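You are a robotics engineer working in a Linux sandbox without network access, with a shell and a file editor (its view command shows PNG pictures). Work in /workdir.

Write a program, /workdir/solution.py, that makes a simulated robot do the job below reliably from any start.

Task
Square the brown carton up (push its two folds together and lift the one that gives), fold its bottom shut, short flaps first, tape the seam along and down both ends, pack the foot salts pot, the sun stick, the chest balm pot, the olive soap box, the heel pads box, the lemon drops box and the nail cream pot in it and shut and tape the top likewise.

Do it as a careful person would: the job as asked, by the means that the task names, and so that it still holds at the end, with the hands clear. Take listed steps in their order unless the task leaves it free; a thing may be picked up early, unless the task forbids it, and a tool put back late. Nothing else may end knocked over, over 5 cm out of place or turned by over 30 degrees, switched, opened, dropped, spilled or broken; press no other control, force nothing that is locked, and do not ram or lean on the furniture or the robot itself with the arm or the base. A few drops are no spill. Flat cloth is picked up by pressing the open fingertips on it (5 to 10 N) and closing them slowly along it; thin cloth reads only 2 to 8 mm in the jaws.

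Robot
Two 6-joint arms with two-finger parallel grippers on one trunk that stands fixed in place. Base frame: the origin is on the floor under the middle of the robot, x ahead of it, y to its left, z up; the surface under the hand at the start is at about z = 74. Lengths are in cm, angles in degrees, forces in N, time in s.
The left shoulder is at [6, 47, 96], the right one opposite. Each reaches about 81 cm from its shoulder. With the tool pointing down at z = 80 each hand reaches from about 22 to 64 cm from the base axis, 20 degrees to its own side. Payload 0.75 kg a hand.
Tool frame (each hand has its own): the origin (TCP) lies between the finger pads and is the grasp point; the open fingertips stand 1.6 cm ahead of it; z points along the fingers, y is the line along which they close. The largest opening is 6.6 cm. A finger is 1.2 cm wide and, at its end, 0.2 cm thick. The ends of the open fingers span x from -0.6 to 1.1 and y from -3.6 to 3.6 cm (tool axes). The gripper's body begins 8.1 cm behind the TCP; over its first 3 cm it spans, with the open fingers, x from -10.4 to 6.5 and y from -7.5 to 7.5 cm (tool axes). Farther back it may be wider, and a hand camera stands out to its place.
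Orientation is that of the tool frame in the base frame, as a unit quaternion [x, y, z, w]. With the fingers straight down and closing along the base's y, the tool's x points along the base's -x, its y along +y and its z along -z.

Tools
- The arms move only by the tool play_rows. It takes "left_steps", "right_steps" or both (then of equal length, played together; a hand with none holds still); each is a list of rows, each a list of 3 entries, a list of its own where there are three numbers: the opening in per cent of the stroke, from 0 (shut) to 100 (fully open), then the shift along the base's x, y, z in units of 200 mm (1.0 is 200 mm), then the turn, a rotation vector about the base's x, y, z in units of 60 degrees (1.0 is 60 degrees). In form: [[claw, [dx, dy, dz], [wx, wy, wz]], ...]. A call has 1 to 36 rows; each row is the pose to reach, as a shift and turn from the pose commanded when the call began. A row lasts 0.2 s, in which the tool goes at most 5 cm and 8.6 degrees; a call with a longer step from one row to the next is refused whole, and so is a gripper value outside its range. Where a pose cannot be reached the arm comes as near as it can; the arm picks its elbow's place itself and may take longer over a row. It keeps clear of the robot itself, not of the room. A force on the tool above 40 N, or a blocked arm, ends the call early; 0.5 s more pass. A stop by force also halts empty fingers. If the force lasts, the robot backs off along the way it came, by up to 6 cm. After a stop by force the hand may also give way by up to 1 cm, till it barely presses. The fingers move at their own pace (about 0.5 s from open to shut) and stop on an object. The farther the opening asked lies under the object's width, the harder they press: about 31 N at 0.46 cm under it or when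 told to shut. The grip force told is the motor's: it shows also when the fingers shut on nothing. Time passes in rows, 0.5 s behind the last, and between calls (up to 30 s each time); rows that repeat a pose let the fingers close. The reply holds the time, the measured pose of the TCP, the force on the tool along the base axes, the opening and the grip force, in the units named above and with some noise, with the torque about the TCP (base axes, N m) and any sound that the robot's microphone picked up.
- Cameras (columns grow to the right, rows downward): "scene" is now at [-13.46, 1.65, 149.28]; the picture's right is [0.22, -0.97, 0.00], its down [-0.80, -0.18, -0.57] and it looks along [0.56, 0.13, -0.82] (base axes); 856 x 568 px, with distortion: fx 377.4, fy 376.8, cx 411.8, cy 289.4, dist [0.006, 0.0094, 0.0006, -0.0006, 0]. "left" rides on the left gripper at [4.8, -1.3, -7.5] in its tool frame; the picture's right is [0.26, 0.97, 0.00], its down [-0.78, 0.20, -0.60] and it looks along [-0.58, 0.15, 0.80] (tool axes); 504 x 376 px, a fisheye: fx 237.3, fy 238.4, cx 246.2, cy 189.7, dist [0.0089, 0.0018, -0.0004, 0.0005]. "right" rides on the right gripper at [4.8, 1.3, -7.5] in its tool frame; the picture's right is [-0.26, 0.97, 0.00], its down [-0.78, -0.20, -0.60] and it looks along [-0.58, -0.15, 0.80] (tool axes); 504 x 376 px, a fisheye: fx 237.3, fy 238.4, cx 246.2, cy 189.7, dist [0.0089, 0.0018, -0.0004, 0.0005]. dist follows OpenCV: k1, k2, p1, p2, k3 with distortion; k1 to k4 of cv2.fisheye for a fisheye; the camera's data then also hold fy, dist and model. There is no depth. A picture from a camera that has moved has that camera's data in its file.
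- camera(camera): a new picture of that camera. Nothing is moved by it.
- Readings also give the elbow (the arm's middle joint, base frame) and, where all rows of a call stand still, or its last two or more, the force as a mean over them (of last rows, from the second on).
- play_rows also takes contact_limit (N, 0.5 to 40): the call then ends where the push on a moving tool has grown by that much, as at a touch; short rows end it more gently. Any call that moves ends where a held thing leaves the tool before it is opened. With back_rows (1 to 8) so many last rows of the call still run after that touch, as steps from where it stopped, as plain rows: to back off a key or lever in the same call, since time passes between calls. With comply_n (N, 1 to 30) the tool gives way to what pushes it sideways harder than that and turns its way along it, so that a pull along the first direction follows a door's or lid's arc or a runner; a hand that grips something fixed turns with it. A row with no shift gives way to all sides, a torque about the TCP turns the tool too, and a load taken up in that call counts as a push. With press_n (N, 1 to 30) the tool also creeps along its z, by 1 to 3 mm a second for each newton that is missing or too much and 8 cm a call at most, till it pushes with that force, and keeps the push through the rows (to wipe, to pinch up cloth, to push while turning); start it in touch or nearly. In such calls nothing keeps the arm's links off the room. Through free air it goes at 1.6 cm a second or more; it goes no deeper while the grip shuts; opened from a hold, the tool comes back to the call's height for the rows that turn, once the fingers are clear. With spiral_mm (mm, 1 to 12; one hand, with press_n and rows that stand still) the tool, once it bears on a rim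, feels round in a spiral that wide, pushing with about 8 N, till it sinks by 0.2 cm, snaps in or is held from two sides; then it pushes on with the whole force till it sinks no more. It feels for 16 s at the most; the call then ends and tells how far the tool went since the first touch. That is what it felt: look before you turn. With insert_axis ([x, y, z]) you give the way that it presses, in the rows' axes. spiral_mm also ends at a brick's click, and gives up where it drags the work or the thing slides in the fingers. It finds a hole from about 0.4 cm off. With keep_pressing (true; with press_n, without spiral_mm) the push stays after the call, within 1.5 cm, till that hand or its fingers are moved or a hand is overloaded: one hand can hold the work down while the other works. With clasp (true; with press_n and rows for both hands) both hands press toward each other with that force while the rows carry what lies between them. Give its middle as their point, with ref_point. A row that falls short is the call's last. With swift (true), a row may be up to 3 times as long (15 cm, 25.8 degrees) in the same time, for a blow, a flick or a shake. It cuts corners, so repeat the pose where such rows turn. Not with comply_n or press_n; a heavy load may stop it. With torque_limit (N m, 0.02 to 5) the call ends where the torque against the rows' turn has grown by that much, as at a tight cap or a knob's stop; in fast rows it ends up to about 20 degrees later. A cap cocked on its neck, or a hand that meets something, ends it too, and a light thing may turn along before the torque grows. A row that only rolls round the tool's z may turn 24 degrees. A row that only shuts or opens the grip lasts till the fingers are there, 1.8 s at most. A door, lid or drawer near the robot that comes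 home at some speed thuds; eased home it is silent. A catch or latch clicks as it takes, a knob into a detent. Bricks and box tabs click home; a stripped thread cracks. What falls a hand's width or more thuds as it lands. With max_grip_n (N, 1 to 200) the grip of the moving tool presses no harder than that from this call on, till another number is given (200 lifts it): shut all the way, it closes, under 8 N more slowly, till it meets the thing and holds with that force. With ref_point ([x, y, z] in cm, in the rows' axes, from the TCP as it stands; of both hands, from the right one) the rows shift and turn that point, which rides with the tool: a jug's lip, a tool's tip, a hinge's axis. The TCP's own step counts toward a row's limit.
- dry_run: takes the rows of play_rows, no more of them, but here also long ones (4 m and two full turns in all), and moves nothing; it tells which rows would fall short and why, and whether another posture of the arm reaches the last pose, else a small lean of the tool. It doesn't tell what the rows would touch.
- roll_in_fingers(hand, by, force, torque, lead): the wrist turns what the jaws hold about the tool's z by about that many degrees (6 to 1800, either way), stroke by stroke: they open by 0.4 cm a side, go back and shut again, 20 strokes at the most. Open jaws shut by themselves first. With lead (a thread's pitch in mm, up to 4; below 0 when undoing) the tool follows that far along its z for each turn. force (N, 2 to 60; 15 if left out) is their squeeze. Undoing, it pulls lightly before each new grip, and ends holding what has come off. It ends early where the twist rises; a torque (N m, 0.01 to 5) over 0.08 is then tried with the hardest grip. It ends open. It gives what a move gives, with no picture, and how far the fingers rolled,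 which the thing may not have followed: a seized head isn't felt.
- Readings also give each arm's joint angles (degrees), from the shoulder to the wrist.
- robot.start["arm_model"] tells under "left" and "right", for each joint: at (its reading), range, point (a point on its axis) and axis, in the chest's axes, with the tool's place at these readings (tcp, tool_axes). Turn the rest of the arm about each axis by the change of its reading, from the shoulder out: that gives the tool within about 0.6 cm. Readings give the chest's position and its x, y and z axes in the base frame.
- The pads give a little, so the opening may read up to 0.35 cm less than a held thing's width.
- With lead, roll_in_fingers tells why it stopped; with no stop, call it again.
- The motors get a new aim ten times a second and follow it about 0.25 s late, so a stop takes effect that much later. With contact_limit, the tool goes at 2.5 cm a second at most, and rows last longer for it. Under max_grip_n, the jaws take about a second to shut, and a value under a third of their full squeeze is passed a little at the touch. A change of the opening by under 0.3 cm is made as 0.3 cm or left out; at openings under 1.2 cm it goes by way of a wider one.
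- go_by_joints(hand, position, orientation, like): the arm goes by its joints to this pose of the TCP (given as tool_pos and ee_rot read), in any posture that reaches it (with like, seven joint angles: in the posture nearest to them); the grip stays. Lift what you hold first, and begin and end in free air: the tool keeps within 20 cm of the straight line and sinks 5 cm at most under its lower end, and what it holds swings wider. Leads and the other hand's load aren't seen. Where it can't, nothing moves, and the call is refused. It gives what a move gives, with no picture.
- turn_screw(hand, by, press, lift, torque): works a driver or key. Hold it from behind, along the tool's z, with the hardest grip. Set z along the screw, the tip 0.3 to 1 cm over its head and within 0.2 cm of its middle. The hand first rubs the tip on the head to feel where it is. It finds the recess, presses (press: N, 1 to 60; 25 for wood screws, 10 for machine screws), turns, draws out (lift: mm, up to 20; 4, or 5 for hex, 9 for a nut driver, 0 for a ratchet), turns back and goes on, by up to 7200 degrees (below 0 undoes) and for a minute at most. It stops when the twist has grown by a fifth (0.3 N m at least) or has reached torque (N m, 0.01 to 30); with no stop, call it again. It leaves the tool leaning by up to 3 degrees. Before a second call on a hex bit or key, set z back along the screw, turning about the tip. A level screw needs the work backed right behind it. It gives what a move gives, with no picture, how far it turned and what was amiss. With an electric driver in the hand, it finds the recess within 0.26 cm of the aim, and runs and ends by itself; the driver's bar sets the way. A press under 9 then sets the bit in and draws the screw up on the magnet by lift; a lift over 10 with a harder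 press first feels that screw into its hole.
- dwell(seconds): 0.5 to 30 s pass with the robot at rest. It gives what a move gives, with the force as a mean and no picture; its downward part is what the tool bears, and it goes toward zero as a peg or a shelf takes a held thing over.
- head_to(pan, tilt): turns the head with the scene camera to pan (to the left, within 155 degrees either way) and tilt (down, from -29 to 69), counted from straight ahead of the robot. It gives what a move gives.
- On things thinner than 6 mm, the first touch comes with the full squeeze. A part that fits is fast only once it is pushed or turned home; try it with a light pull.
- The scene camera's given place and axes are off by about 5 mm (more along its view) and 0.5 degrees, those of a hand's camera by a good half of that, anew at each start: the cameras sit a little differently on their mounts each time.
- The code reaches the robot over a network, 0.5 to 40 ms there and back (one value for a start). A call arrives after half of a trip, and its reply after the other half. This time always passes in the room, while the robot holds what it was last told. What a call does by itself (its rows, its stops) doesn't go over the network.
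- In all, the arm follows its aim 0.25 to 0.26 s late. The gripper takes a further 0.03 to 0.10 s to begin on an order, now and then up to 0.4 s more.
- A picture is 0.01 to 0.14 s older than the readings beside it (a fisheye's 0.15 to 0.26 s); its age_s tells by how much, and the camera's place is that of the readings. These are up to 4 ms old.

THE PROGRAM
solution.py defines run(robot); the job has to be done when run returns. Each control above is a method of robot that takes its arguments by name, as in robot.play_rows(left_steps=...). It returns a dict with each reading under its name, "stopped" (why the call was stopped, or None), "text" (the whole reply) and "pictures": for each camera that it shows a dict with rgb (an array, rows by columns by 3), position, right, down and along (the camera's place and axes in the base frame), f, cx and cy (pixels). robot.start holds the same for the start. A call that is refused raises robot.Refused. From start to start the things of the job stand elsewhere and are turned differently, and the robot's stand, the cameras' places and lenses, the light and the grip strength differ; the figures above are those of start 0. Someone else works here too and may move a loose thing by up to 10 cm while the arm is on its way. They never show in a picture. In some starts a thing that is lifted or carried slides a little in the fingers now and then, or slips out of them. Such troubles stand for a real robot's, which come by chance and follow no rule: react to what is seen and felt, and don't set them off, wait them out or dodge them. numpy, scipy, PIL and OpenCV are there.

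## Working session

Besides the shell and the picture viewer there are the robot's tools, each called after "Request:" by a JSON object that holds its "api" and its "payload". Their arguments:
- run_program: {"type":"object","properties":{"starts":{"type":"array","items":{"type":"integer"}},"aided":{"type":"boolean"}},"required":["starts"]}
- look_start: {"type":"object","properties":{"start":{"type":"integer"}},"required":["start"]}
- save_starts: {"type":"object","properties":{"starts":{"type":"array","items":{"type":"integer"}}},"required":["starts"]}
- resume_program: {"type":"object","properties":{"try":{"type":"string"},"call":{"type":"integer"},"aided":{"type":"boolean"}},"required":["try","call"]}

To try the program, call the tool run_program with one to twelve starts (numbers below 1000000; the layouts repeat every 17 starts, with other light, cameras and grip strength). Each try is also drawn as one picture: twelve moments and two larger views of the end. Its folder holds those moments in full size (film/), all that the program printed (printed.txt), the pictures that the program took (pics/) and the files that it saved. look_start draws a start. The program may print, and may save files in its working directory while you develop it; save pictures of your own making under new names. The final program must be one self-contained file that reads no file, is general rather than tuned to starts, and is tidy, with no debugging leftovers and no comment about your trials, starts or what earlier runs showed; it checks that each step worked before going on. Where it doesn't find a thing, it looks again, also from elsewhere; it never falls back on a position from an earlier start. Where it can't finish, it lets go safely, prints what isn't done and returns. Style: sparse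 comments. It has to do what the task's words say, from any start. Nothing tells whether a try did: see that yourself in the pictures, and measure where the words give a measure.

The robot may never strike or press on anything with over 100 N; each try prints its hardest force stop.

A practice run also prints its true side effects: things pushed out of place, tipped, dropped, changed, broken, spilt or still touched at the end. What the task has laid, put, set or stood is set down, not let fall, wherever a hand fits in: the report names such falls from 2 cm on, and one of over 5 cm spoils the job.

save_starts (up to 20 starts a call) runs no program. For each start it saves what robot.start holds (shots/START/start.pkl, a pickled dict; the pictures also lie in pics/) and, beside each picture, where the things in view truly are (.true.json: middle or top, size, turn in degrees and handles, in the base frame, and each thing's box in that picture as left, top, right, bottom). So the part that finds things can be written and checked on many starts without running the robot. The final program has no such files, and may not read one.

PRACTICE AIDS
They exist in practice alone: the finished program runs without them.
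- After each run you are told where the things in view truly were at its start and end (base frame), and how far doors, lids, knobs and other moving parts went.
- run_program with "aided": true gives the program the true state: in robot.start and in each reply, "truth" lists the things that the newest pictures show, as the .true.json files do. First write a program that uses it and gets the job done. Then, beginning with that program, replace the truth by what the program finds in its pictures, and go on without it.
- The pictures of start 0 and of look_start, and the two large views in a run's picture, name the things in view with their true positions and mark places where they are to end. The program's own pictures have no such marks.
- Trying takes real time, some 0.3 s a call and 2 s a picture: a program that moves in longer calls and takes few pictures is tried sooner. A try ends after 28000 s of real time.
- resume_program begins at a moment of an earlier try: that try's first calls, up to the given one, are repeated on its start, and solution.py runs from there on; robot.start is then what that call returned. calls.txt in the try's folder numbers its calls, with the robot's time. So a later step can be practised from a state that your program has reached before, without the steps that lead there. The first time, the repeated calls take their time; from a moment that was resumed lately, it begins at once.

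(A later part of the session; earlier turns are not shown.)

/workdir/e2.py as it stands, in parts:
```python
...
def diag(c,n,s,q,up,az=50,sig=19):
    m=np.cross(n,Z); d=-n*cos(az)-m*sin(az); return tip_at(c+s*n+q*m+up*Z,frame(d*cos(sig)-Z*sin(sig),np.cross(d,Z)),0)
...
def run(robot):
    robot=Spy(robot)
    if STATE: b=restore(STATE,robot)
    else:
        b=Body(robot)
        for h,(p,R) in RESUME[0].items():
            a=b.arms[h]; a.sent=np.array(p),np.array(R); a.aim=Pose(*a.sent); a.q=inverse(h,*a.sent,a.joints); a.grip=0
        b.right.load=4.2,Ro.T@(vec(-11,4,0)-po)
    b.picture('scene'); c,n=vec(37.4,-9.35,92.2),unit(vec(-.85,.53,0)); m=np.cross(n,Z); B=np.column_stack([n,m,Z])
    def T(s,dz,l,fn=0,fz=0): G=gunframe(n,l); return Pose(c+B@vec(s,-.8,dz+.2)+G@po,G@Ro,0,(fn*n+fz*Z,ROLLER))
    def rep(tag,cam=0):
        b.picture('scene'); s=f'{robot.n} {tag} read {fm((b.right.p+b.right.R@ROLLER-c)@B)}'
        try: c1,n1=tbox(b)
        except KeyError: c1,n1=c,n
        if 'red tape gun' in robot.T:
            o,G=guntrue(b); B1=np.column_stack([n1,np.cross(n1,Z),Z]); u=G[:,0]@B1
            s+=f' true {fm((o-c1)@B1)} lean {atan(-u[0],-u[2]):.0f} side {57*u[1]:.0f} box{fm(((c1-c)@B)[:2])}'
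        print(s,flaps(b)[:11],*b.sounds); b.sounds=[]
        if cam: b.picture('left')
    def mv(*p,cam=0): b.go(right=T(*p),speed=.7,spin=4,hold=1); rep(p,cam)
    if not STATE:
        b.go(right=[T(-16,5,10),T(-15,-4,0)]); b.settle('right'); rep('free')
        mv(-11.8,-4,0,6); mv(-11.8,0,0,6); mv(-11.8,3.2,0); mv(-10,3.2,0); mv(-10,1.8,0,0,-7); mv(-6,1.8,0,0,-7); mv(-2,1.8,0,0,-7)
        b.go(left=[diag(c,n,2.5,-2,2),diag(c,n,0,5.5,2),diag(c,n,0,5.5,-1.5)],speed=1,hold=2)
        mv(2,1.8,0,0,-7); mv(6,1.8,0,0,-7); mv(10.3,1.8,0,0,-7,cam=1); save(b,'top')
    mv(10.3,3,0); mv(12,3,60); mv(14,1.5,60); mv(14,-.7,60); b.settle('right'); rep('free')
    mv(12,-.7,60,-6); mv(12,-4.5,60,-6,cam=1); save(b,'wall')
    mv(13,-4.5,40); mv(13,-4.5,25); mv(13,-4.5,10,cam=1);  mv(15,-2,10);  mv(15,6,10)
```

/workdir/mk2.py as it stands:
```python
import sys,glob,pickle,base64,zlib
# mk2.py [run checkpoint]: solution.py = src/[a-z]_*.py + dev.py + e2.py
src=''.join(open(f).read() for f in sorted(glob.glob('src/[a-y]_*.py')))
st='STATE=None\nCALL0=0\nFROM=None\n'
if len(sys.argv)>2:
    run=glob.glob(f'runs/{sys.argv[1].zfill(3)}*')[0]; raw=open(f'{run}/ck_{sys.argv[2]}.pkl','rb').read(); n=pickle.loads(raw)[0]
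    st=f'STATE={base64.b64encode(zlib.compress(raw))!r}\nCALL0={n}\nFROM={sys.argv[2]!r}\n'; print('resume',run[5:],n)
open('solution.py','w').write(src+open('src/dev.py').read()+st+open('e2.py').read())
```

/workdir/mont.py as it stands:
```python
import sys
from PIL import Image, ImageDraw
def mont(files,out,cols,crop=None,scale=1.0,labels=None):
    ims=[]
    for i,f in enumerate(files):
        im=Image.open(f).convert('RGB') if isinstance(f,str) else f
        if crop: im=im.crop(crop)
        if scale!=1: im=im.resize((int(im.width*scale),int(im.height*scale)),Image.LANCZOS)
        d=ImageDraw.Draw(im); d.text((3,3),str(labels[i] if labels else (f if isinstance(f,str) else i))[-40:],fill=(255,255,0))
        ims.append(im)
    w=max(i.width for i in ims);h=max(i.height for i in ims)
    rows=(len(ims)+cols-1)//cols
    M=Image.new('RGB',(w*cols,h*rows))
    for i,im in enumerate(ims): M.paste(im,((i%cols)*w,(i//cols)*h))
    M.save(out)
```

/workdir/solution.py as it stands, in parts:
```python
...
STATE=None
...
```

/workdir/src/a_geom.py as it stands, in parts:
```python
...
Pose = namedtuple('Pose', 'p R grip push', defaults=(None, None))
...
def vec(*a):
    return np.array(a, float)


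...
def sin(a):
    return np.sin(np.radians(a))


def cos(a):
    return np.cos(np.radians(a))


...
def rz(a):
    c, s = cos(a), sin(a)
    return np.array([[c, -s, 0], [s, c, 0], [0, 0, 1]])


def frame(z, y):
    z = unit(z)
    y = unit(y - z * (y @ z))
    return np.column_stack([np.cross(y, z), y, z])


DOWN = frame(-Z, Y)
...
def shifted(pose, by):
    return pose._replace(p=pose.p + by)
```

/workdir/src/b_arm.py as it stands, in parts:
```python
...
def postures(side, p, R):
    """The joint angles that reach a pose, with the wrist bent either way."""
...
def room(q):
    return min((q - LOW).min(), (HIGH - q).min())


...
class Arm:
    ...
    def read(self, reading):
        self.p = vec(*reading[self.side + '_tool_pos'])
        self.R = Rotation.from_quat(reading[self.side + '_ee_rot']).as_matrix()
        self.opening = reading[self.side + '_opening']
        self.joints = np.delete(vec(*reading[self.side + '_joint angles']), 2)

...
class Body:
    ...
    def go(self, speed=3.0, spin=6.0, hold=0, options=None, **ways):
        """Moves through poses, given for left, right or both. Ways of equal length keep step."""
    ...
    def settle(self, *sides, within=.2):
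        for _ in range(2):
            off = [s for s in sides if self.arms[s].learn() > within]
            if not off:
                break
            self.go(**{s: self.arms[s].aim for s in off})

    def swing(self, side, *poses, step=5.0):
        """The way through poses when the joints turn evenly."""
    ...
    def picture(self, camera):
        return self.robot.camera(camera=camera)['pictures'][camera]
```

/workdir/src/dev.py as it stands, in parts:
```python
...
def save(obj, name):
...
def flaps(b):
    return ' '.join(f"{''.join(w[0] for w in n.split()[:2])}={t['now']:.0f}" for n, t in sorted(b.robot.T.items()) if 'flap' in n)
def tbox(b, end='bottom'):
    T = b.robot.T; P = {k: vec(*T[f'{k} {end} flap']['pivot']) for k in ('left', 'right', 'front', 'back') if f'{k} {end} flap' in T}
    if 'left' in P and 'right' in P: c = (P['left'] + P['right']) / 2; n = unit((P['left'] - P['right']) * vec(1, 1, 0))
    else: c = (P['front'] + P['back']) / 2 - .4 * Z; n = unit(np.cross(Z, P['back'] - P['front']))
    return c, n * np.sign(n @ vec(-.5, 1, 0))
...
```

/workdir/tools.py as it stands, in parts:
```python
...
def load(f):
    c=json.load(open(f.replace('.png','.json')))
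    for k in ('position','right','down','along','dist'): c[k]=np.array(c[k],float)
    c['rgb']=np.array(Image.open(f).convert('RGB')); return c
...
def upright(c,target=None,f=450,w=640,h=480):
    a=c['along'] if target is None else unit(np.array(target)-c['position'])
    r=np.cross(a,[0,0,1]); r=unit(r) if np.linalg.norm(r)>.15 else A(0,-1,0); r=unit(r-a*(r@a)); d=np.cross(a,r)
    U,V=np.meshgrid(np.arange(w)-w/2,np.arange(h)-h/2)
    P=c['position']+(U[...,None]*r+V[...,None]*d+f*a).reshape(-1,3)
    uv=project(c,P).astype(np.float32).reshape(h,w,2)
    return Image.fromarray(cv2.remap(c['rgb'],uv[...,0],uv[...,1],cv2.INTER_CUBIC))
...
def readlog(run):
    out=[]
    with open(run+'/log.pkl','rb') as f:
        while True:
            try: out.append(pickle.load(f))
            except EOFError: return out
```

```bash
cd /workdir; ls runs/036*/pics runs/037*/pics runs/045*/pics | tr '\n' ' ' | sed 's/[0-9]*_[a-z]*.json//g'; cat runs/036*/printed.txt | cut -c1-260 | head -20; cat runs/037*/printed.txt | cut -c1-260 | head
```

```text
runs/036_start3/pics:  173_scene.png  174_scene.png  177_scene.png  179_scene.png  183_scene.png  186_scene.png  188_scene.png  190_scene.png  191_left.png  194_scene.png  runs/037_start3/pics:  197_scene.png  199_scene.png  202_scene.png  204_scene.png  205_left.png  208_right.png  211_right.png  215_scene.png  217_scene.png  218_right.png  runs/045_start3/pics:  290_left.png  291_scene.png  294_scene.png  296_scene.png  298_scene.png  300_scene.png  302_scene.png  304_scene.png  306_scene.png  308_scene.png  310_scene.png  312_scene.png  314_scene.png  315_right.png  317_scene.png  319_scene.png  321_scene.png  322_left.png  324_scene.png  325_left.png [ 34.35 -12.6   92.2 ] [-0.7   0.71  0.  ]
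[pinch] t268.3 l:d(-0.2,-0.1,-0.3) F(-5,7,2) o0.3 r:d(-0.0,0.0,3.0) F(2,1,29) o0.0 | a=92 bb=-6 fb=90 lb=90 rb=90 C[29.1, -18.1, 87.5] y-45.0 t90
[twist] t273.0 l:d(1.4,0.3,4.2) F(0,17,30) o1.5 r:d(-0.2,-0.1,2.9) F(-3,-3,31) o0.0 | a=87 bb=41 fb=90 lb=90 rb=90 C[29.7, -17.9, 87.5] y-40.0 t90
[rest] t278.2 l:d(-0.2,-0.4,-0.8) F(2,-8,-3) o3.3 r:d(-0.1,0.0,3.0) F(-2,-1,30) o0.0 | a=87 bb=20 fb=90 lb=90 rb=90 C[29.9, -17.8, 87.5] y-40.0 t90
[ 35.  -12.1  92.2] [-0.77  0.64  0.  ]
[(7, -0.7, 3, 6.6)] t284.1 l:d(-1.0,-1.0,3.8) F(-7,7,24) o6.6 r:d(-0.0,0.0,3.0) F(-2,-1,28) o0.0 | a=87 bb=37 fb=90 lb=90 rb=90 C[29.9, -17.8, 87.5] y-40.0 t90
STOP stopped in row 5 (left hand): the force on the tool passed its limit at 40 N (the readings
[(7, 0, -2, 4.5)] t285.5 l:d(0.0,0.0,0.0) F(0,1,2) o5.0 r:d(0.0,0.0,0.0) F(-1,-2,3) o0.0 | a=87 bb=38 fb=90 lb=90 rb=90 C[30.0, -17.9, 87.5] y-39.0 t90
[free] t287.5 l:d(0.2,0.1,0.1) F(-0,0,2) o5.0 r:d(0.1,0.1,0.1) F(-11,-2,-1) o6.6 | a=88 bb=36 fb=53 lb=89 rb=88 C[32.1, -17.8, 87.7] y-32.0 t90
[gun] t293.0 d(0.2,-0.0,0.4) F(5,-1,3) M(0.00,0.16,-0.01) o6.58 g0
[ 36.05 -11.8   92.2 ] [-0.84  0.54  0.  ]
[(6, 0, 2, 5)] t298.1 l:d(-0.6,-0.4,1.6) F(-1,-3,7) o5.0 r:d(-0.1,0.0,-0.0) F(4,-1,2) o6.6 | a=88 bb=74 fb=53 lb=89 rb=89 C[33.1, -16.0, 89.0] y-32.0 t96
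[(6, 0, -1.5, 4.5)] t300.1 l:d(-0.8,-0.9,2.4) F(-3,-4,13) o4.5 r:d(-0.1,0.0,-0.0) F(4,-0,2) o6.6 | a=88 bb=90 fb=72 lb=90 rb=90 C[33.0, -16.1, 87.5] y-32.0 t91
(array([37.45, -9.65, 92.2 ]), array([-0.85,  0.53,  0.  ]))
[  -1.03   21.26  124.5     0.     34.24 -172.03]
[ -1.03  21.26 124.5    0.    34.24 169.97]
[shut] t314.4 d(-0.1,0.1,0.2) F(-3,-0,5) M(0.08,-0.21,0.10) o2.30 g32 {'name': 'red tape gun', 'centre': [43.6, -45.9, 77.8], 'size': [30.7, 12.5, 5.8], 'yaw': -1.0, 'tilt': 0, 'foot_top_z': [74.9, 80.7], 'handles': [[34.2, -47.4, 77.8]]}
[lift] t317.3 d(-1.0,0.1,-1.1) F(0,0,-10) M(-0.10,-0.11,-0.02) o2.18 g33 {'name': 'red tape gun', 'centre': [43.1, -46.5, 83.0], 'size': [30.7, 12.5, 5.8], 'yaw': -8.0, 'tilt': 22, 'foot_top_z': [74.4, 91.7], 'handles': [[34.3, -46.9, 86.6]]}
[lift] t320.2 d(-0.4,0.0,-1.3) F(2,0,-10) M(-0.07,0.05,0.00) o2.18 g33 {'name': 'red tape gun', 'centre': [43.7, -46.7, 99.5], 'size': [30.7, 12.5, 5.8], 'yaw': -9.0, 'tilt': 39, 'foot_top_z': [87.6, 111.5], 'handles': [[36.2, -47.2, 105.4]]}
```

```bash
cd /workdir; python3 -c "
from tools import *
R='runs/037_start3/pics/'
mont([Image.open(R+'208_right.png'),Image.open(R+'211_right.png'),Image.open(R+'218_right.png'),upright(load(R+'215_scene.png'),[42,-46,86],f=1100,w=504,h=376),upright(load(R+'217_scene.png'),[42,-46,103],f=900,w=504,h=376),Image.open('runs/045_start3/pics/315_right.png')],'v/a.png',3)
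"
```

```text
(no output)
```

View /workdir/v/a.png

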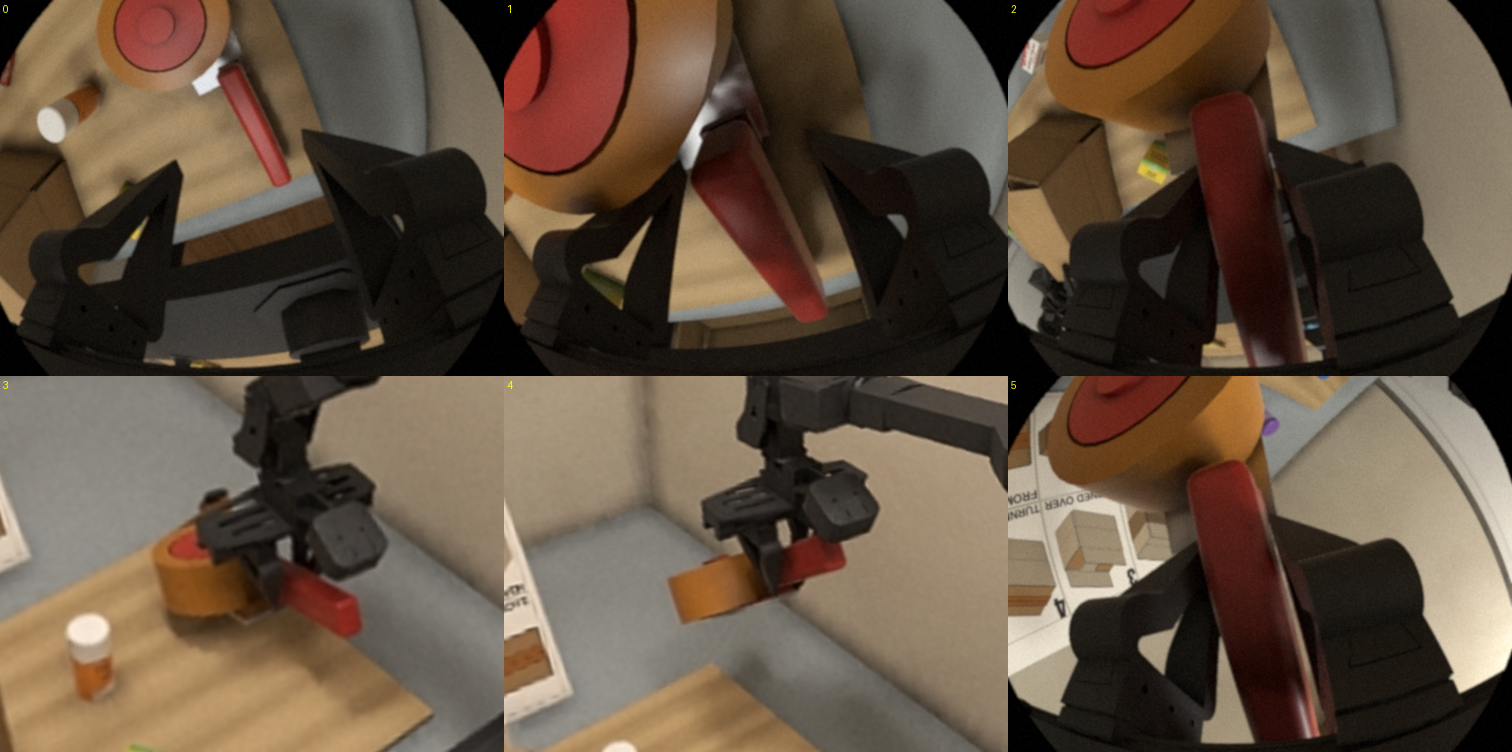

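```bash
cd /workdir; cat > L.py <<'E'
import glob
exec(''.join(open(f).read() for f in sorted(glob.glob('/workdir/src/[a-y]_*.py'))))
CALL0=0
exec(open('/workdir/src/dev.py').read())
from PIL import Image
from mont import mont
E
cat > k9.py <<'E'
from L import *
def gunframe(t,lean):
    u=-(Z*cos(lean)+t*sin(lean)); v=Z*sin(lean)-t*cos(lean); return np.column_stack([u,v,np.cross(u,v)])
def score(c,t,phi,sg,back):
    po=vec(-back,3.3,0); Ro=frame(vec(cos(phi),0,-sin(phi)),sg*Y); best=-99
    for br in (0,1):
        worst=99; prev=None
        for s,dz,l in ((-15,-4,0),(-11,4,0),(0,1.8,5),(10,1.8,15),(12,3,50),(14,-4.5,50),(13,-4.5,20)):
            G=gunframe(t,l); p=c+s*t+dz*Z+G@po; R=G@Ro; Q=postures('right',p,R)
            if not Q: return -99
            q=Q[br]; w=p-20*R[:,2]
            if prev is not None and np.abs(q-prev).max()>120: worst=-50
            prev=q; worst=min(worst,room(q)-0, abs(q[4])-8, 3*(w[0]-8) if w[1]>-22 else 99)
        best=max(best,worst)
    return best
for phi,back in ((0,23.5),(20,23.5),(35,22),(45,21),(55,19),(-20,23.5),(-35,23)):
  for sg in (1,-1):
    res=[]
    for az in range(0,360,15):
        t=vec(cos(az),sin(az),0); bb=max((min(score(vec(x,y,z),t,phi,sg,back) for z in (92.2,85)),x,y) for x in (32,37,42) for y in (-24,-17,-10,-3))
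        if bb[0]>8: res.append(f'{az}:{bb[0]:.0f}@{bb[1]},{bb[2]}')
    print(phi,sg,' '.join(res))
E
time python3 k9.py
```

```text
0 1 
0 -1 
20 1 
20 -1 
35 1 
35 -1 120:10@42,-24 165:35@32,-24 180:26@32,-24
45 1 
45 -1 165:27@32,-24 180:22@32,-24
55 1 
55 -1 165:10@32,-17
-20 1 270:11@32,-24 285:20@32,-24 300:19@32,-17
-20 -1 
-35 1 255:18@32,-24 270:29@37,-24 285:38@42,-24 300:34@42,-17 315:24@37,-10
-35 -1 
real	0m2.384s
user	0m2.524s
sys	0m0.060s
```

```bash
cd /workdir; cat >> L.py <<'E'
def shots(run):
    run=glob.glob(f'/workdir/runs/{str(run).zfill(3)}*')[0]; out=[]
    with open(run+'/shots.pkl','rb') as f:
        while True:
            try: n,tag,cam,c,tr,r=pickle.load(f)
            except EOFError: return out
            c['rgb']=cv2.imdecode(c['rgb'],1); out.append((n,tag,cam,c,tr,r))
E
python3 - <<'E'
from L import *
import tools
S=shots(50)
for n,tag,cam,c,tr,r in S[:7]:
    print(n,r['right_joint angles'],r['right_tool_pos'],r['right_opening'],r['right_wrist_torque'],r.get('heard'),[t for t in tr if 'gun' in t['name']][0]['handles'])
print(S[0][3].keys(),type(S[0][3]['position']),S[0][3]['dist'])
for e in tools.readlog('runs/047_start3')[:4]: r=e[1]; print(r['right_joint angles'],r['right_tool_pos'],r['right_opening'],r['right_wrist_torque'],r.get('heard'))
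mont([tools.upright({k:(np.array(v) if k in('position','right','down','along') else v) for k,v in s[3].items()},[45,-14,97],f=1000,w=300,h=400) for s in S[1:6]],'v/a.png',5)
E
```

```text
1 [75.0, -1.6, 0.0, 104.9, -66.8, 42.1, 31.7] [30.22, -4.3, 110.72] 2.18 [0.3, 0.35, 0.2] None [[26.4, -3.4, 113.9]]
5 [20.4, 11.2, 0.0, 89.6, 48.3, 42.0, -63.8] [53.2, -18.79, 107.2] 2.18 [0.17, 0.25, 0.17] None [[52.3, -19.7, 111.5]]
7 [24.3, 8.2, 0.0, 94.5, 47.8, 40.2, -60.2] [49.85, -16.75, 106.43] 2.3 [-0.29, -0.59, 0.21] None [[48.7, -17.4, 110.6]]
9 [24.4, 7.3, 0.0, 88.1, 41.7, 45.3, -51.5] [49.94, -16.65, 110.3] 2.3 [-0.2, -0.79, -0.04] None [[48.9, -17.2, 114.5]]
11 [24.3, 6.8, 0.0, 81.4, 37.0, 48.7, -47.3] [50.61, -16.98, 114.49] 2.18 [0.23, 0.01, -0.06] None [[49.4, -18.2, 118.5]]
13 [26.2, 5.4, 0.0, 83.9, 36.2, 46.8, -46.2] [49.36, -16.07, 114.14] 2.18 [0.07, 0.29, 0.18] None [[48.2, -17.3, 118.2]]
15 [25.5, 6.0, 0.0, 88.9, 36.0, 44.6, -51.6] [49.54, -17.11, 110.05] 2.19 [-0.08, -0.58, -0.15] None [[48.3, -18.1, 114.1]]
dict_keys(['position', 'right', 'down', 'along', 'f', 'cx', 'cy', 'fy', 'dist', 'model', 'age_s', 'rgb']) <class 'numpy.ndarray'> [ 0.01  0.01  0.   -0.    0.  ]
[20.8, 13.0, 0.0, 82.8, 44.2, 45.3, -57.8] [54.26, -18.1, 109.3] 2.18 [-0.07, 0.2, 0.15] None
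[22.5, 13.0, 0.0, 85.6, 44.1, 43.5, -57.1] [53.23, -17.12, 107.47] 2.18 [0.15, 0.29, 0.17] None
[27.1, 6.9, 0.0, 93.3, 40.2, 37.3, -55.9] [49.69, -15.87, 107.85] 2.19 [-0.3, -0.43, 0.16] rip
[27.4, 6.8, 0.0, 90.3, 36.7, 39.9, -51.5] [49.72, -15.75, 109.28] 2.19 [-0.23, -0.7, -0.1] rip
```

View /workdir/v/a.png

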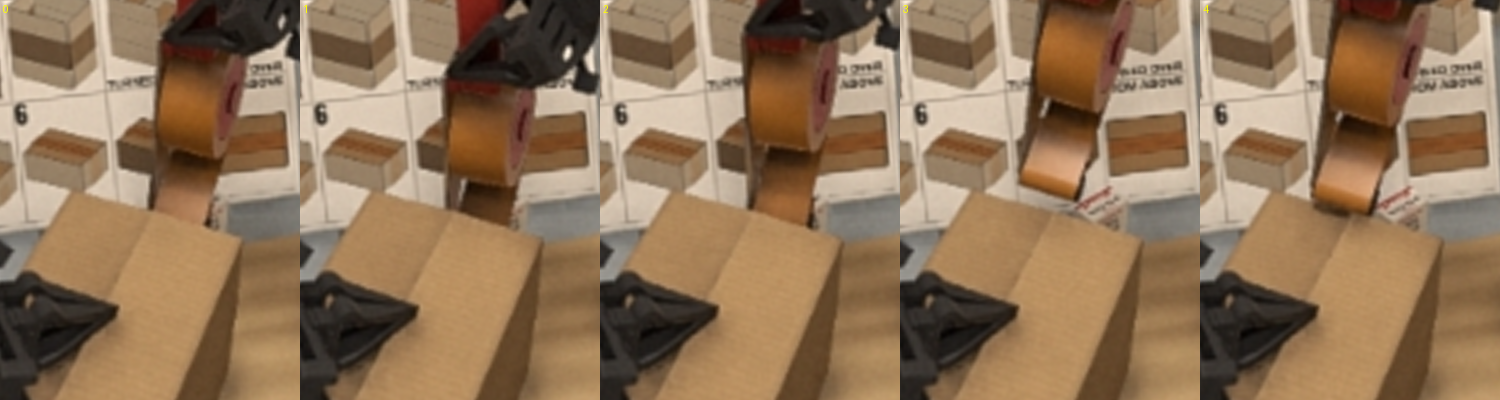

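```bash
cd /workdir; python3 - <<'E'
s=open('e2.py').read()
s=s.replace("vec(s,-.8,dz+.2)","vec(s,0,dz)+B@off").replace("    def T(","    off=vec(.3,0,.2)\n    def T(")
s=s.replace("s+=f' true","rep.e=(o-c1)@B1; s+=f' true")
i=s.index("    if not STATE:\n        b.go(right=[T(-16")
s=s[:i]+'''    def free(*p):
        b.go(right=T(*p),speed=1.5); b.settle('right'); rep.e=None; rep(('free',p))
        if rep.e is not None: off[:]+=vec(p[0],.3,p[1])-rep.e; b.go(right=T(*p)); b.settle('right')
    if not STATE:
        b.go(right=T(-16,5,10)); free(-14.5,-5,-15)
        mv(-12.2,-5,-15,5); mv(-12.2,-2.5,-15,5); mv(-12.2,0,-15,5); mv(-12,1.2,-10,3); mv(-12,3.5,0); free(-8.5,3,0); mv(-8.5,1.8,0,0,-6); mv(-5.5,1.8,0,1,-6); mv(-2.5,1.8,0,1,-6)
        b.go(left=[diag(c,n,2.5,-2,2),diag(c,n,0,5.5,2),diag(c,n,0,5.5,-1.5)],speed=1,hold=2)
        mv(.5,1.8,0,1,-6); mv(3.5,1.8,0,1,-6); mv(6.5,1.8,0,1,-6); mv(10,1.8,0,1,-6,cam=1); save(b,'top')
    mv(10.3,3,0); mv(12,3,60); mv(14,1.5,60); free(14,-.7,60)
    mv(12.4,-.7,60,-5); mv(12.4,-3.5,60,-5); mv(12.4,-6.5,60,-5,cam=1); save(b,'wall')
    mv(13,-6,40); mv(13,-6,25); mv(13,-6,10,cam=1);  mv(15,-2,10);  mv(15,8,10)
'''
s=s.replace("    if not STATE:\n        b.go(right=T(-16,5","    robot.n=max(robot.n,203)\n    if not STATE:\n        b.go(right=T(-16,5")
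open('e2.py','w').write(s)
E
python3 mk2.py
```

```text
(no output)
```

Request:
{"api": "resume_program", "payload": {"try": "042_start3", "call": 203, "aided": true}}

```text
start 3: the program ran to its end; ended at 431 s after 68 calls; force stops 0; side effects: pk carton back bottom is still touched; pk gun is still touched; picture: runs/051_start3/film.png
truly, at the start (base frame, cm): foot salts pot middle [63.8, 16.5, 77.7], turned -75.0 degrees; brown carton inside top [36.1, 1.3, 82.7], turned -88.0 degrees; sun stick middle [45.9, -31.3, 78.8], turned -70.0 degrees; chest balm pot middle [45.6, 22.1, 77.0], turned -33.0 degrees; olive soap box middle [37.2, 29.0, 78.6], turned -160.0 degrees; heel pads box middle [58.2, -21.8, 78.4], turned 118.0 degrees; lemon drops box middle [31.8, -27.7, 77.9], turned 34.0 degrees; nail cream pot middle [31.4, 22.3, 77.4], turned 12.0 degrees; brown carton back bottom flap middle [32.2, -13.8, 76.0], turned to 0.0 degrees (shut 90.0, open 0.0); brown carton back wall middle [41.1, -13.5, 76.0], turned to 178.0 degrees (shut 90.0, open 0.0); packing board middle [40.8, -6.1, 74.4], turned -88.0 degrees; brown carton front bottom flap middle [31.7, 1.2, 75.1], turned to 0.0 degrees (shut 90.0, open 0.0); brown carton back top flap middle [50.0, -13.3, 76.0], turned to 0.0 degrees (shut 90.0, open 0.0); brown carton left bottom flap middle [32.0, 4.7, 75.7], turned to 0.0 degrees (shut 90.0, open 0.0); brown carton left wall middle [40.5, 4.9, 75.7], turned to 2.0 degrees (shut 90.0, open 0.0); brown carton front top flap middle [49.5, 1.7, 75.1], turned to 0.0 degrees (shut 90.0, open 0.0)
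truly, at the end (base frame, cm): brown carton middle [34.2, -16.3, 87.5], turned -30.0 degrees; foot salts pot middle [63.8, 16.5, 77.7], turned -75.0 degrees; brown carton inside top [38.1, -9.6, 92.0], turned -30.0 degrees; sun stick middle [46.0, -32.1, 78.8], turned -70.0 degrees; chest balm pot middle [46.4, 21.0, 77.0], turned -30.0 degrees; olive soap box middle [37.5, 28.2, 78.6], turned -160.0 degrees; heel pads box middle [58.4, -22.7, 78.4], turned 118.0 degrees; lemon drops box middle [32.0, -28.7, 77.9], turned 32.0 degrees; nail cream pot middle [31.7, 21.5, 77.4], turned 11.0 degrees; brown carton back bottom flap middle [40.2, -6.4, 92.7], turned to 87.6 degrees (shut 90.0, open 0.0); brown carton back wall middle [42.1, -3.1, 87.4], turned to 91.2 degrees (shut 90.0, open 0.0); red tape gun middle [27.6, -2.1, 115.7], turned -16.0 degrees; brown carton left bottom flap middle [31.8, -6.1, 92.2], turned to 89.5 degrees (shut 90.0, open 0.0); brown carton right bottom flap middle [44.6, -13.3, 92.2], turned to 89.6 degrees (shut 90.0, open 0.0); brown carton front bottom flap middle [36.1, -13.0, 93.1], turned to 81.6 degrees (shut 90.0, open 0.0); brown carton left wall middle [28.5, -4.2, 87.5], turned to 88.8 degrees (shut 90.0, open 0.0)
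truly, parts that move: brown carton back bottom flap turns from 90 (shut) to 0 (open) degrees: 0 at the start, 0 to 90.3 on the way, 87.6 at the end; brown carton back wall turns from 90 (shut) to 0 (open) degrees: 178 at the start, 91.2 to 178 on the way, 91.2 at the end; brown carton front bottom flap turns from 90 (shut) to 0 (open) degrees: 0 at the start, 0 to 90.3 on the way, 81.6 at the end; brown carton back top flap turns from 90 (shut) to 0 (open) degrees: 0 at the start, 0 to 10.4 on the way, 10.4 at the end; brown carton left bottom flap turns from 90 (shut) to 0 (open) degrees: 0 at the start, 0 to 90 on the way, 89.5 at the end; brown carton left wall turns from 90 (shut) to 0 (open) degrees: 2 at the start, 2 to 88.8 on the way, 88.8 at the end; brown carton front top flap turns from 90 (shut) to 0 (open) degrees: 0 at the start, 0 to 2.1 on the way, 1.9 at the end; brown carton right bottom flap turns from 90 (shut) to 0 (open) degrees: 89.7 at the start, 89.6 to 90 on the way, 89.6 at the end
1 side -2 box(-0.0,0.0) bb=90 fb=85 rip
216 (-12.2, 0, -15, 5) read (-11.1,-0.2,-0.0) true (-12.7,-0.3,-1.2) lean -11 side -2 box(-0.0,0.0) bb=90 fb=85
218 (-12, 1.2, -10, 3) read (-10.8,0.4,1.6) true (-12.6,0.2,0.6) lean -7 side -1 box(-0.0,0.0) bb=90 fb=85
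220 (-12, 3.5, 0) read (-12.5,0.5,3.6) true (-13.0,1.7,3.1) lean 2 side 3 box(-0.0,0.0) bb=90 fb=85
223 ('free', (-8.5, 3, 0)) read (-8.7,0.3,3.5) true (-9.3,1.8,3.1) lean 3 side 5 box(-0.0,0.0) bb=90 fb=85
226 (-8.5, 1.8, 0, 0, -6) read (-7.2,-1.5,1.9) true (-6.9,-1.4,1.7) lean -1 side -0 box(-0.0,0.0) bb=90 fb=90 snap rip
228 (-5.5, 1.8, 0, 1, -6) read (-3.9,-1.7,1.9) true (-3.4,-1.7,1.8) lean -3 side -1 box(-0.1,0.1) bb=90 fb=90
230 (-2.5, 1.8, 0, 1, -6) read (-0.9,-1.7,1.8) true (-0.4,-1.7,1.8) lean -3 side -1 box(-0.1,0.1) bb=90 fb=90
233 (0.5, 1.8, 0, 1, -6) read (1.9,-1.8,1.8) true (2.4,-1.9,1.8) lean -3 side -2 box(-0.1,-0.0) bb=89 fb=90
235 (3.5, 1.8, 0, 1, -6) read (4.5,-1.9,1.8) true (5.2,-2.0,1.8) lean -3 side -2 box(-0.1,-0.1) bb=88 fb=90 snap
237 (6.5, 1.8, 0, 1, -6) read (7.1,-1.8,1.8) true (7.7,-2.1,1.7) lean -2 side -2 box(-0.1,-0.1) bb=88 fb=90
239 (10, 1.8, 0, 1, -6) read (11.1,-1.8,1.5) true (11.9,-2.1,1.5) lean -2 side -2 box(-0.1,-0.1) bb=88 fb=90
242 (10.3, 3, 0) read (10.8,-1.3,3.4) true (11.6,-1.7,3.5) lean -1 side 0 box(-0.2,-0.1) bb=88 bt=6 
244 (12, 3, 60) read (12.3,-1.5,4.4) true (13.1,-1.5,4.2) lean 60 side 4 box(-0.2,-0.1) bb=88 bt=6 
246 (14, 1.5, 60) read (14.1,-1.4,3.2) true (15.1,-1.8,2.8) lean 60 side 4 box(-0.2,-0.1) bb=88 bt=6 
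249 ('free', (14, -0.7, 60)) read (14.9,-1.1,-0.4) true (16.0,-1.6,-0.9) lean 58 side 3 box(-0.2,-0.0) bb=88 bt=6 
254 (12.4, -0.7, 60, -5) read (10.7,0.3,0.5) true (12.5,0.4,-0.4) lean 58 side 1 box(-0.6,-0.1) bb=88 bt=9  rip
256 (12.4, -3.5, 60, -5) read (10.6,0.3,-1.6) true (12.6,0.1,-2.5) lean 58 side 0 box(-0.6,0.1) bb=88 bt=10 rip
258 (12.4, -6.5, 60, -5) read (10.6,0.3,-4.7) true (12.6,0.1,-5.8) lean 58 side -0 box(-0.6,0.1) bb=88 bt=10 rip
261 (13, -6, 40) read (11.7,0.8,-5.3) true (14.0,1.0,-6.0) lean 36 side -2 box(-0.7,0.1) bb=88 fb=79
263 (13, -6, 25) read (13.7,1.2,-4.7) true (16.1,1.2,-5.1) lean 19 side -1 box(-0.7,0.1) bb=88 bt=10
265 (13, -6, 10) read (15.1,1.9,-3.7) true (17.6,1.2,-3.5) lean 3 side -1 box(-0.9,0.1) bb=88 fb=81
268 (15, -2, 10) read (14.2,1.3,-1.0) true (16.3,1.8,-1.0) lean 7 side 1 box(-0.9,0.1) bb=88 fb=82
270 (15, 8, 10) read (14.3,1.1,9.0) true (16.3,2.0,8.9) lean 7 side 2 box(-0.9,0.1) bb=88 fb=82 snap
```

```bash
cd /workdir; head -4 runs/051_start3/printed.txt; cat >> L.py <<'E'
import tools
def view(S,target=(36,-9,92),f=700,w=504,h=376,cols=3):
    mont([tools.upright(s[3],list(target),f=f,w=w,h=h) if s[2]=='scene' else Image.fromarray(s[3]['rgb']).resize((w,h)) for s in S],'/workdir/v/a.png',cols,labels=[f'{s[0]} {s[1]}' for s in S])
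E
python3 -c "
from L import *
S=shots(51); view([s for s in S if s[0] in (226,240,259,261,266,270)])"
```

```text
208 ('free', (-14.5, -5, -15)) read (-14.0,-0.1,-4.9) true (-14.2,0.1,-5.4) lean -14 side 0 box(-0.0,0.0) bb=90 fb=85
212 (-12.2, -5, -15, 5) read (-11.7,-0.4,-4.8) true (-12.8,-0.1,-5.8) lean -13 side -0 box(-0.0,0.0) bb=90 fb=85
214 (-12.2, -2.5, -15, 5) read (-11.1,-0.2,-2.5) true (-12.7,-0.3,-3.7) lean -11 side -2 box(-0.0,0.0) bb=90 fb=85 rip
216 (-12.2, 0, -15, 5) read (-11.1,-0.2,-0.0) true (-12.7,-0.3,-1.2) lean -11 side -2 box(-0.0,0.0) bb=90 fb=85
```

View /workdir/v/a.png

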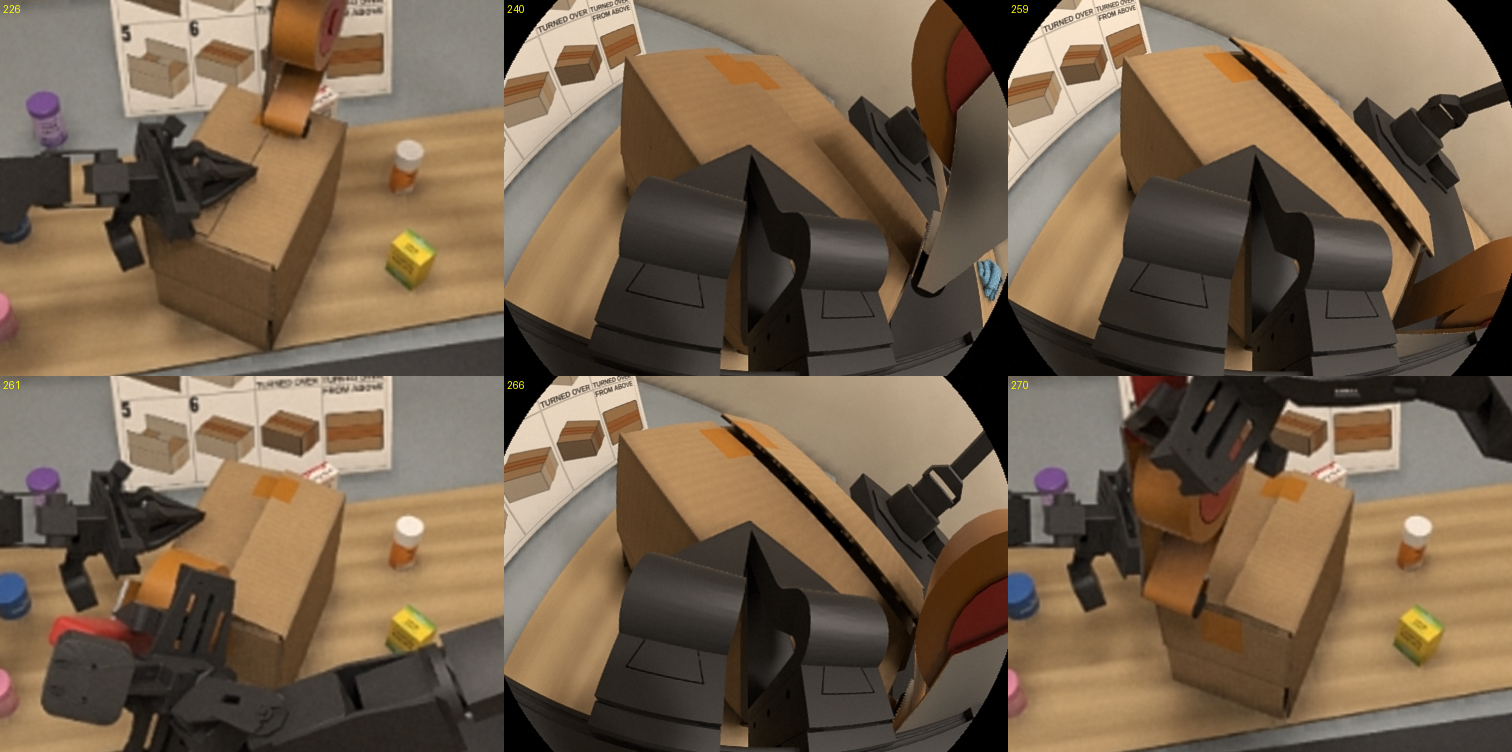

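```bash
cd /workdir; python3 - <<'E'
s=open('e2.py').read()
s=s.replace("off=vec(.3,0,.2)","off=vec(0,.35,.2)")
i=s.index("    def free(")
s=s[:i]+'''    def free(*p): b.go(right=T(*p),speed=1.5); b.settle('right'); rep(('free',p))
    robot.n=max(robot.n,203)
    if not STATE:
        b.go(right=T(-16,5,10)); free(-14.5,-3.8,-8)
        mv(-12,-3.8,-8,7); mv(-12,-1.3,-8,7); mv(-12,1.2,-8,7); mv(-12.3,3.5,0,2); free(-9.7,3,0); mv(-9.7,1.8,0,0,-6); mv(-6.5,1.8,0,0,-6); mv(-3,1.8,0,0,-6)
        b.go(left=[diag(c,n,2.5,-2,2),diag(c,n,0,5.5,2),diag(c,n,0,5.5,-1.5)],speed=1,hold=2)
        mv(.5,1.8,0,0,-6); mv(3.5,1.8,0,0,-6); mv(6.5,1.8,0,0,-6); mv(9.6,1.8,0,0,-6); save(b,'top')
    mv(10.3,3,0); mv(12,3,60); mv(13.5,1.5,60); free(13.5,-.4,60)
    mv(12,-.4,60,-6); mv(12,-2.7,60,-6); mv(12,-5,60,-6); save(b,'wall')
    mv(14,-6,55); mv(19,-5,45); mv(23,0,35,cam=1)
    c,n=tbox(b)
    b.go(left=[diag(c,n,0,5.5,4),diag(c,n,5,12,12)])
    P=Pose(vec(39.3,-47.6,77),rz(189)@DOWN,0)
    b.go(right=T(20,12,35)); b.go(right=b.swing('right',shifted(P,25*Z))); b.go(right=shifted(P,13*Z)); b.settle('right')
    b.go(right=shifted(P,.3*Z),speed=1); b.right.load=None; b.go(right=P._replace(grip=5),hold=3); b.go(right=shifted(P,15*Z)._replace(grip=5)); b.right.bias[:]=0; b.settle('right','left')
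    b.picture('right'); print(robot.T.get('red tape gun')); b.picture('scene'); b.picture('left'); print(flaps(b)); save(b,'taped')
'''
open('e2.py','w').write(s)
E
python3 mk2.py
```

```text
(no output)
```

Request:
{"api": "resume_program", "payload": {"try": "042_start3", "call": 203, "aided": true}}

```text
start 3: the program ran to its end; ended at 444 s after 70 calls; force stops 0; side effects: none; picture: runs/052_start3/film.png
truly, at the start (base frame, cm): foot salts pot middle [63.8, 16.5, 77.7], turned -75.0 degrees; brown carton inside top [36.1, 1.3, 82.7], turned -88.0 degrees; sun stick middle [45.9, -31.3, 78.8], turned -70.0 degrees; chest balm pot middle [45.6, 22.1, 77.0], turned -33.0 degrees; olive soap box middle [37.2, 29.0, 78.6], turned -160.0 degrees; heel pads box middle [58.2, -21.8, 78.4], turned 118.0 degrees; lemon drops box middle [31.8, -27.7, 77.9], turned 34.0 degrees; nail cream pot middle [31.4, 22.3, 77.4], turned 12.0 degrees; brown carton back bottom flap middle [32.2, -13.8, 76.0], turned to 0.0 degrees (shut 90.0, open 0.0); brown carton back wall middle [41.1, -13.5, 76.0], turned to 178.0 degrees (shut 90.0, open 0.0); packing board middle [40.8, -6.1, 74.4], turned -88.0 degrees; brown carton front bottom flap middle [31.7, 1.2, 75.1], turned to 0.0 degrees (shut 90.0, open 0.0); brown carton back top flap middle [50.0, -13.3, 76.0], turned to 0.0 degrees (shut 90.0, open 0.0); brown carton left bottom flap middle [32.0, 4.7, 75.7], turned to 0.0 degrees (shut 90.0, open 0.0); brown carton left wall middle [40.5, 4.9, 75.7], turned to 2.0 degrees (shut 90.0, open 0.0); brown carton front top flap middle [49.5, 1.7, 75.1], turned to 0.0 degrees (shut 90.0, open 0.0)
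truly, at the end (base frame, cm): brown carton middle [33.8, -16.4, 87.5], turned -31.0 degrees; foot salts pot middle [63.8, 16.5, 77.7], turned -75.0 degrees; brown carton inside top [37.7, -9.8, 92.0], turned -31.0 degrees; sun stick middle [46.0, -32.1, 78.8], turned -70.0 degrees; chest balm pot middle [46.4, 21.0, 77.0], turned -30.0 degrees; olive soap box middle [37.5, 28.2, 78.6], turned -160.0 degrees; heel pads box middle [58.3, -22.7, 78.4], turned 118.0 degrees; lemon drops box middle [32.0, -28.7, 77.9], turned 32.0 degrees; nail cream pot middle [31.7, 21.5, 77.4], turned 11.0 degrees; red tape gun middle [43.7, -45.4, 77.8], turned 10.0 degrees; brown carton back bottom flap middle [40.2, -6.8, 92.6], turned to 90.2 degrees (shut 90.0, open 0.0); brown carton back wall middle [42.1, -3.5, 87.5], turned to 92.6 degrees (shut 90.0, open 0.0); brown carton left bottom flap middle [31.5, -6.3, 92.2], turned to 89.9 degrees (shut 90.0, open 0.0); brown carton front bottom flap middle [35.7, -13.1, 92.6], turned to 90.1 degrees (shut 90.0, open 0.0); brown carton left wall middle [28.3, -4.3, 87.5], turned to 87.4 degrees (shut 90.0, open 0.0); brown carton back top flap middle [41.9, -3.9, 78.7], turned to 6.3 degrees (shut 90.0, open 0.0)
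truly, parts that move: brown carton back bottom flap turns from 90 (shut) to 0 (open) degrees: 0 at the start, 0 to 90.3 on the way, 90.2 at the end; brown carton back wall turns from 90 (shut) to 0 (open) degrees: 178 at the start, 92.5 to 178 on the way, 92.6 at the end; brown carton front bottom flap turns from 90 (shut) to 0 (open) degrees: 0 at the start, 0 to 90.3 on the way, 90.1 at the end; brown carton back top flap turns from 90 (shut) to 0 (open) degrees: 0 at the start, 0 to 9.9 on the way, 6.3 at the end; brown carton left bottom flap turns from 90 (shut) to 0 (open) degrees: 0 at the start, 0 to 90 on the way, 89.9 at the end; brown carton left wall turns from 90 (shut) to 0 (open) degrees: 2 at the start, 2 to 87.5 on the way, 87.4 at the end; brown carton front top flap turns from 90 (shut) to 0 (open) degrees: 0 at the start, 0 to 2.1 on the way, 1.9 at the end; brown carton right bottom flap turns from 90 (shut) to 0 (open) degrees: 89.7 at the start, 89.7 to 90 on the way, 89.9 at the end
ox(-0.0,0.0) bb=90 fb=85
212 (-12, -1.3, -8, 7) read (-9.8,-0.4,-1.9) true (-12.6,-0.7,-3.1) lean -3 side -3 box(-0.0,0.0) bb=90 fb=85 rip
214 (-12, 1.2, -8, 7) read (-9.8,-0.3,0.6) true (-12.8,-0.8,-0.6) lean -2 side -4 box(-0.0,0.0) bb=90 fb=85
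216 (-12.3, 3.5, 0, 2) read (-10.7,0.4,2.9) true (-12.9,-0.2,2.4) lean 4 side -3 box(-0.0,0.0) bb=90 fb=85
220 ('free', (-9.7, 3, 0)) read (-9.7,0.2,3.2) true (-10.7,0.6,2.7) lean 3 side 1 box(-0.0,0.0) bb=90 fb=85
222 (-9.7, 1.8, 0, 0, -6) read (-10.0,-0.0,2.2) true (-10.7,0.4,1.8) lean 4 side 2 box(-0.0,0.0) bb=90 fb=90 snap rip
224 (-6.5, 1.8, 0, 0, -6) read (-9.4,-0.5,2.1) true (-10.8,0.1,1.7) lean 10 side 2 box(-0.0,0.0) bb=90 fb=90
226 (-3, 1.8, 0, 0, -6) read (-3.6,-0.1,1.9) true (-3.8,-1.0,1.7) lean 2 side -3 box(-0.0,0.0) bb=90 fb=90 rip
229 (0.5, 1.8, 0, 0, -6) read (-0.2,-0.1,1.9) true (-0.2,-1.2,1.8) lean 1 side -3 box(-0.1,-0.0) bb=90 fb=90 rip
231 (3.5, 1.8, 0, 0, -6) read (2.8,-0.1,1.9) true (2.9,-1.1,1.8) lean 1 side -3 box(-0.1,-0.0) bb=90 fb=90 rip
233 (6.5, 1.8, 0, 0, -6) read (5.6,-0.0,1.8) true (5.8,-1.2,1.8) lean 1 side -4 box(-0.1,-0.0) bb=90 fb=90 rip
235 (9.6, 1.8, 0, 0, -6) read (8.3,0.0,1.8) true (8.5,-1.3,1.8) lean 2 side -4 box(-0.1,-0.0) bb=90 fb=90 rip
237 (10.3, 3, 0) read (10.2,0.3,3.3) true (10.2,-0.6,3.2) lean 1 side -2 box(-0.1,-0.0) bb=90 fb=90
239 (12, 3, 60) read (11.3,0.3,4.2) true (12.0,-0.6,4.2) lean 61 side -2 box(-0.1,-0.0) bb=90 fb=90 rip
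241 (13.5, 1.5, 60) read (12.7,0.4,2.9) true (13.2,-0.4,3.0) lean 61 side -1 box(-0.1,-0.0) bb=90 fb=90
244 ('free', (13.5, -0.4, 60)) read (13.4,0.5,-0.2) true (14.0,-0.2,-0.2) lean 61 side -1 box(-0.1,-0.0) bb=90 fb=90
246 (12, -0.4, 60, -6) read (11.3,0.0,0.3) true (12.5,-0.8,-0.3) lean 60 side -3 box(-0.2,0.0) bb=90 fb=90 rip
248 (12, -2.7, 60, -6) read (11.1,0.4,0.1) true (12.4,-0.9,-0.3) lean 64 side -3 box(-0.5,0.4) bb=90 fb=90
250 (12, -5, 60, -6) read (10.4,0.0,-3.8) true (13.0,-1.6,-5.4) lean 57 side -6 box(-0.5,0.4) bb=90 fb=90 rip
252 (14, -6, 55) read (14.1,0.3,-5.9) true (16.6,-1.2,-7.3) lean 49 side -6 box(-0.5,0.4) bb=90 fb=90
254 (19, -5, 45) read (19.3,0.3,-5.4) true (21.9,-1.1,-6.5) lean 39 side -6 box(-0.5,0.4) bb=90 fb=90 snap
256 (23, 0, 35) read (23.4,0.4,-0.2) true (26.2,-1.0,-0.9) lean 29 side -6 box(-0.5,0.4) bb=90 fb=90
{'name': 'red tape gun', 'centre': [43.7, -45.4, 77.8], 'size': [30.7, 12.5, 5.8], 'yaw': 10.0, 'tilt': 0, 'foot_top_z': [74.9, 80.7], 'handles': [[34.8, -48.7, 77.8]]}
bb=90 bt=6 fb=90 lb=90
```

```bash
cd /workdir; head -2 runs/052_start3/printed.txt; python3 -c "
from L import *
S=shots(52); print([(s[0],s[2][0],s[5]['right_opening']) for s in S]); view([s for s in S if s[0] in (224,248,257)]+S[-3:])"
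```

```text
208 ('free', (-14.5, -3.8, -8)) read (-14.4,0.1,-3.8) true (-14.7,0.2,-4.2) lean -7 side 0 box(-0.0,0.0) bb=90 fb=85
210 (-12, -3.8, -8, 7) read (-10.1,-0.3,-4.3) true (-12.7,-0.3,-5.5) lean -3 side -2 box(-0.0,0.0) bb=90 fb=85
[(1, 's', 2.18), (208, 's', 2.18), (210, 's', 2.31), (212, 's', 2.31), (214, 's', 2.31), (216, 's', 2.24), (220, 's', 2.18), (222, 's', 2.18), (224, 's', 2.19), (226, 's', 2.18), (229, 's', 2.18), (231, 's', 2.18), (233, 's', 2.18), (235, 's', 2.18), (237, 's', 2.18), (239, 's', 2.18), (241, 's', 2.18), (244, 's', 2.18), (246, 's', 2.19), (248, 's', 2.19), (250, 's', 2.26), (252, 's', 2.24), (254, 's', 2.24), (256, 's', 2.24), (257, 'l', 2.24), (270, 'r', 5.0), (271, 's', 5.0), (272, 'l', 5.0)]
```

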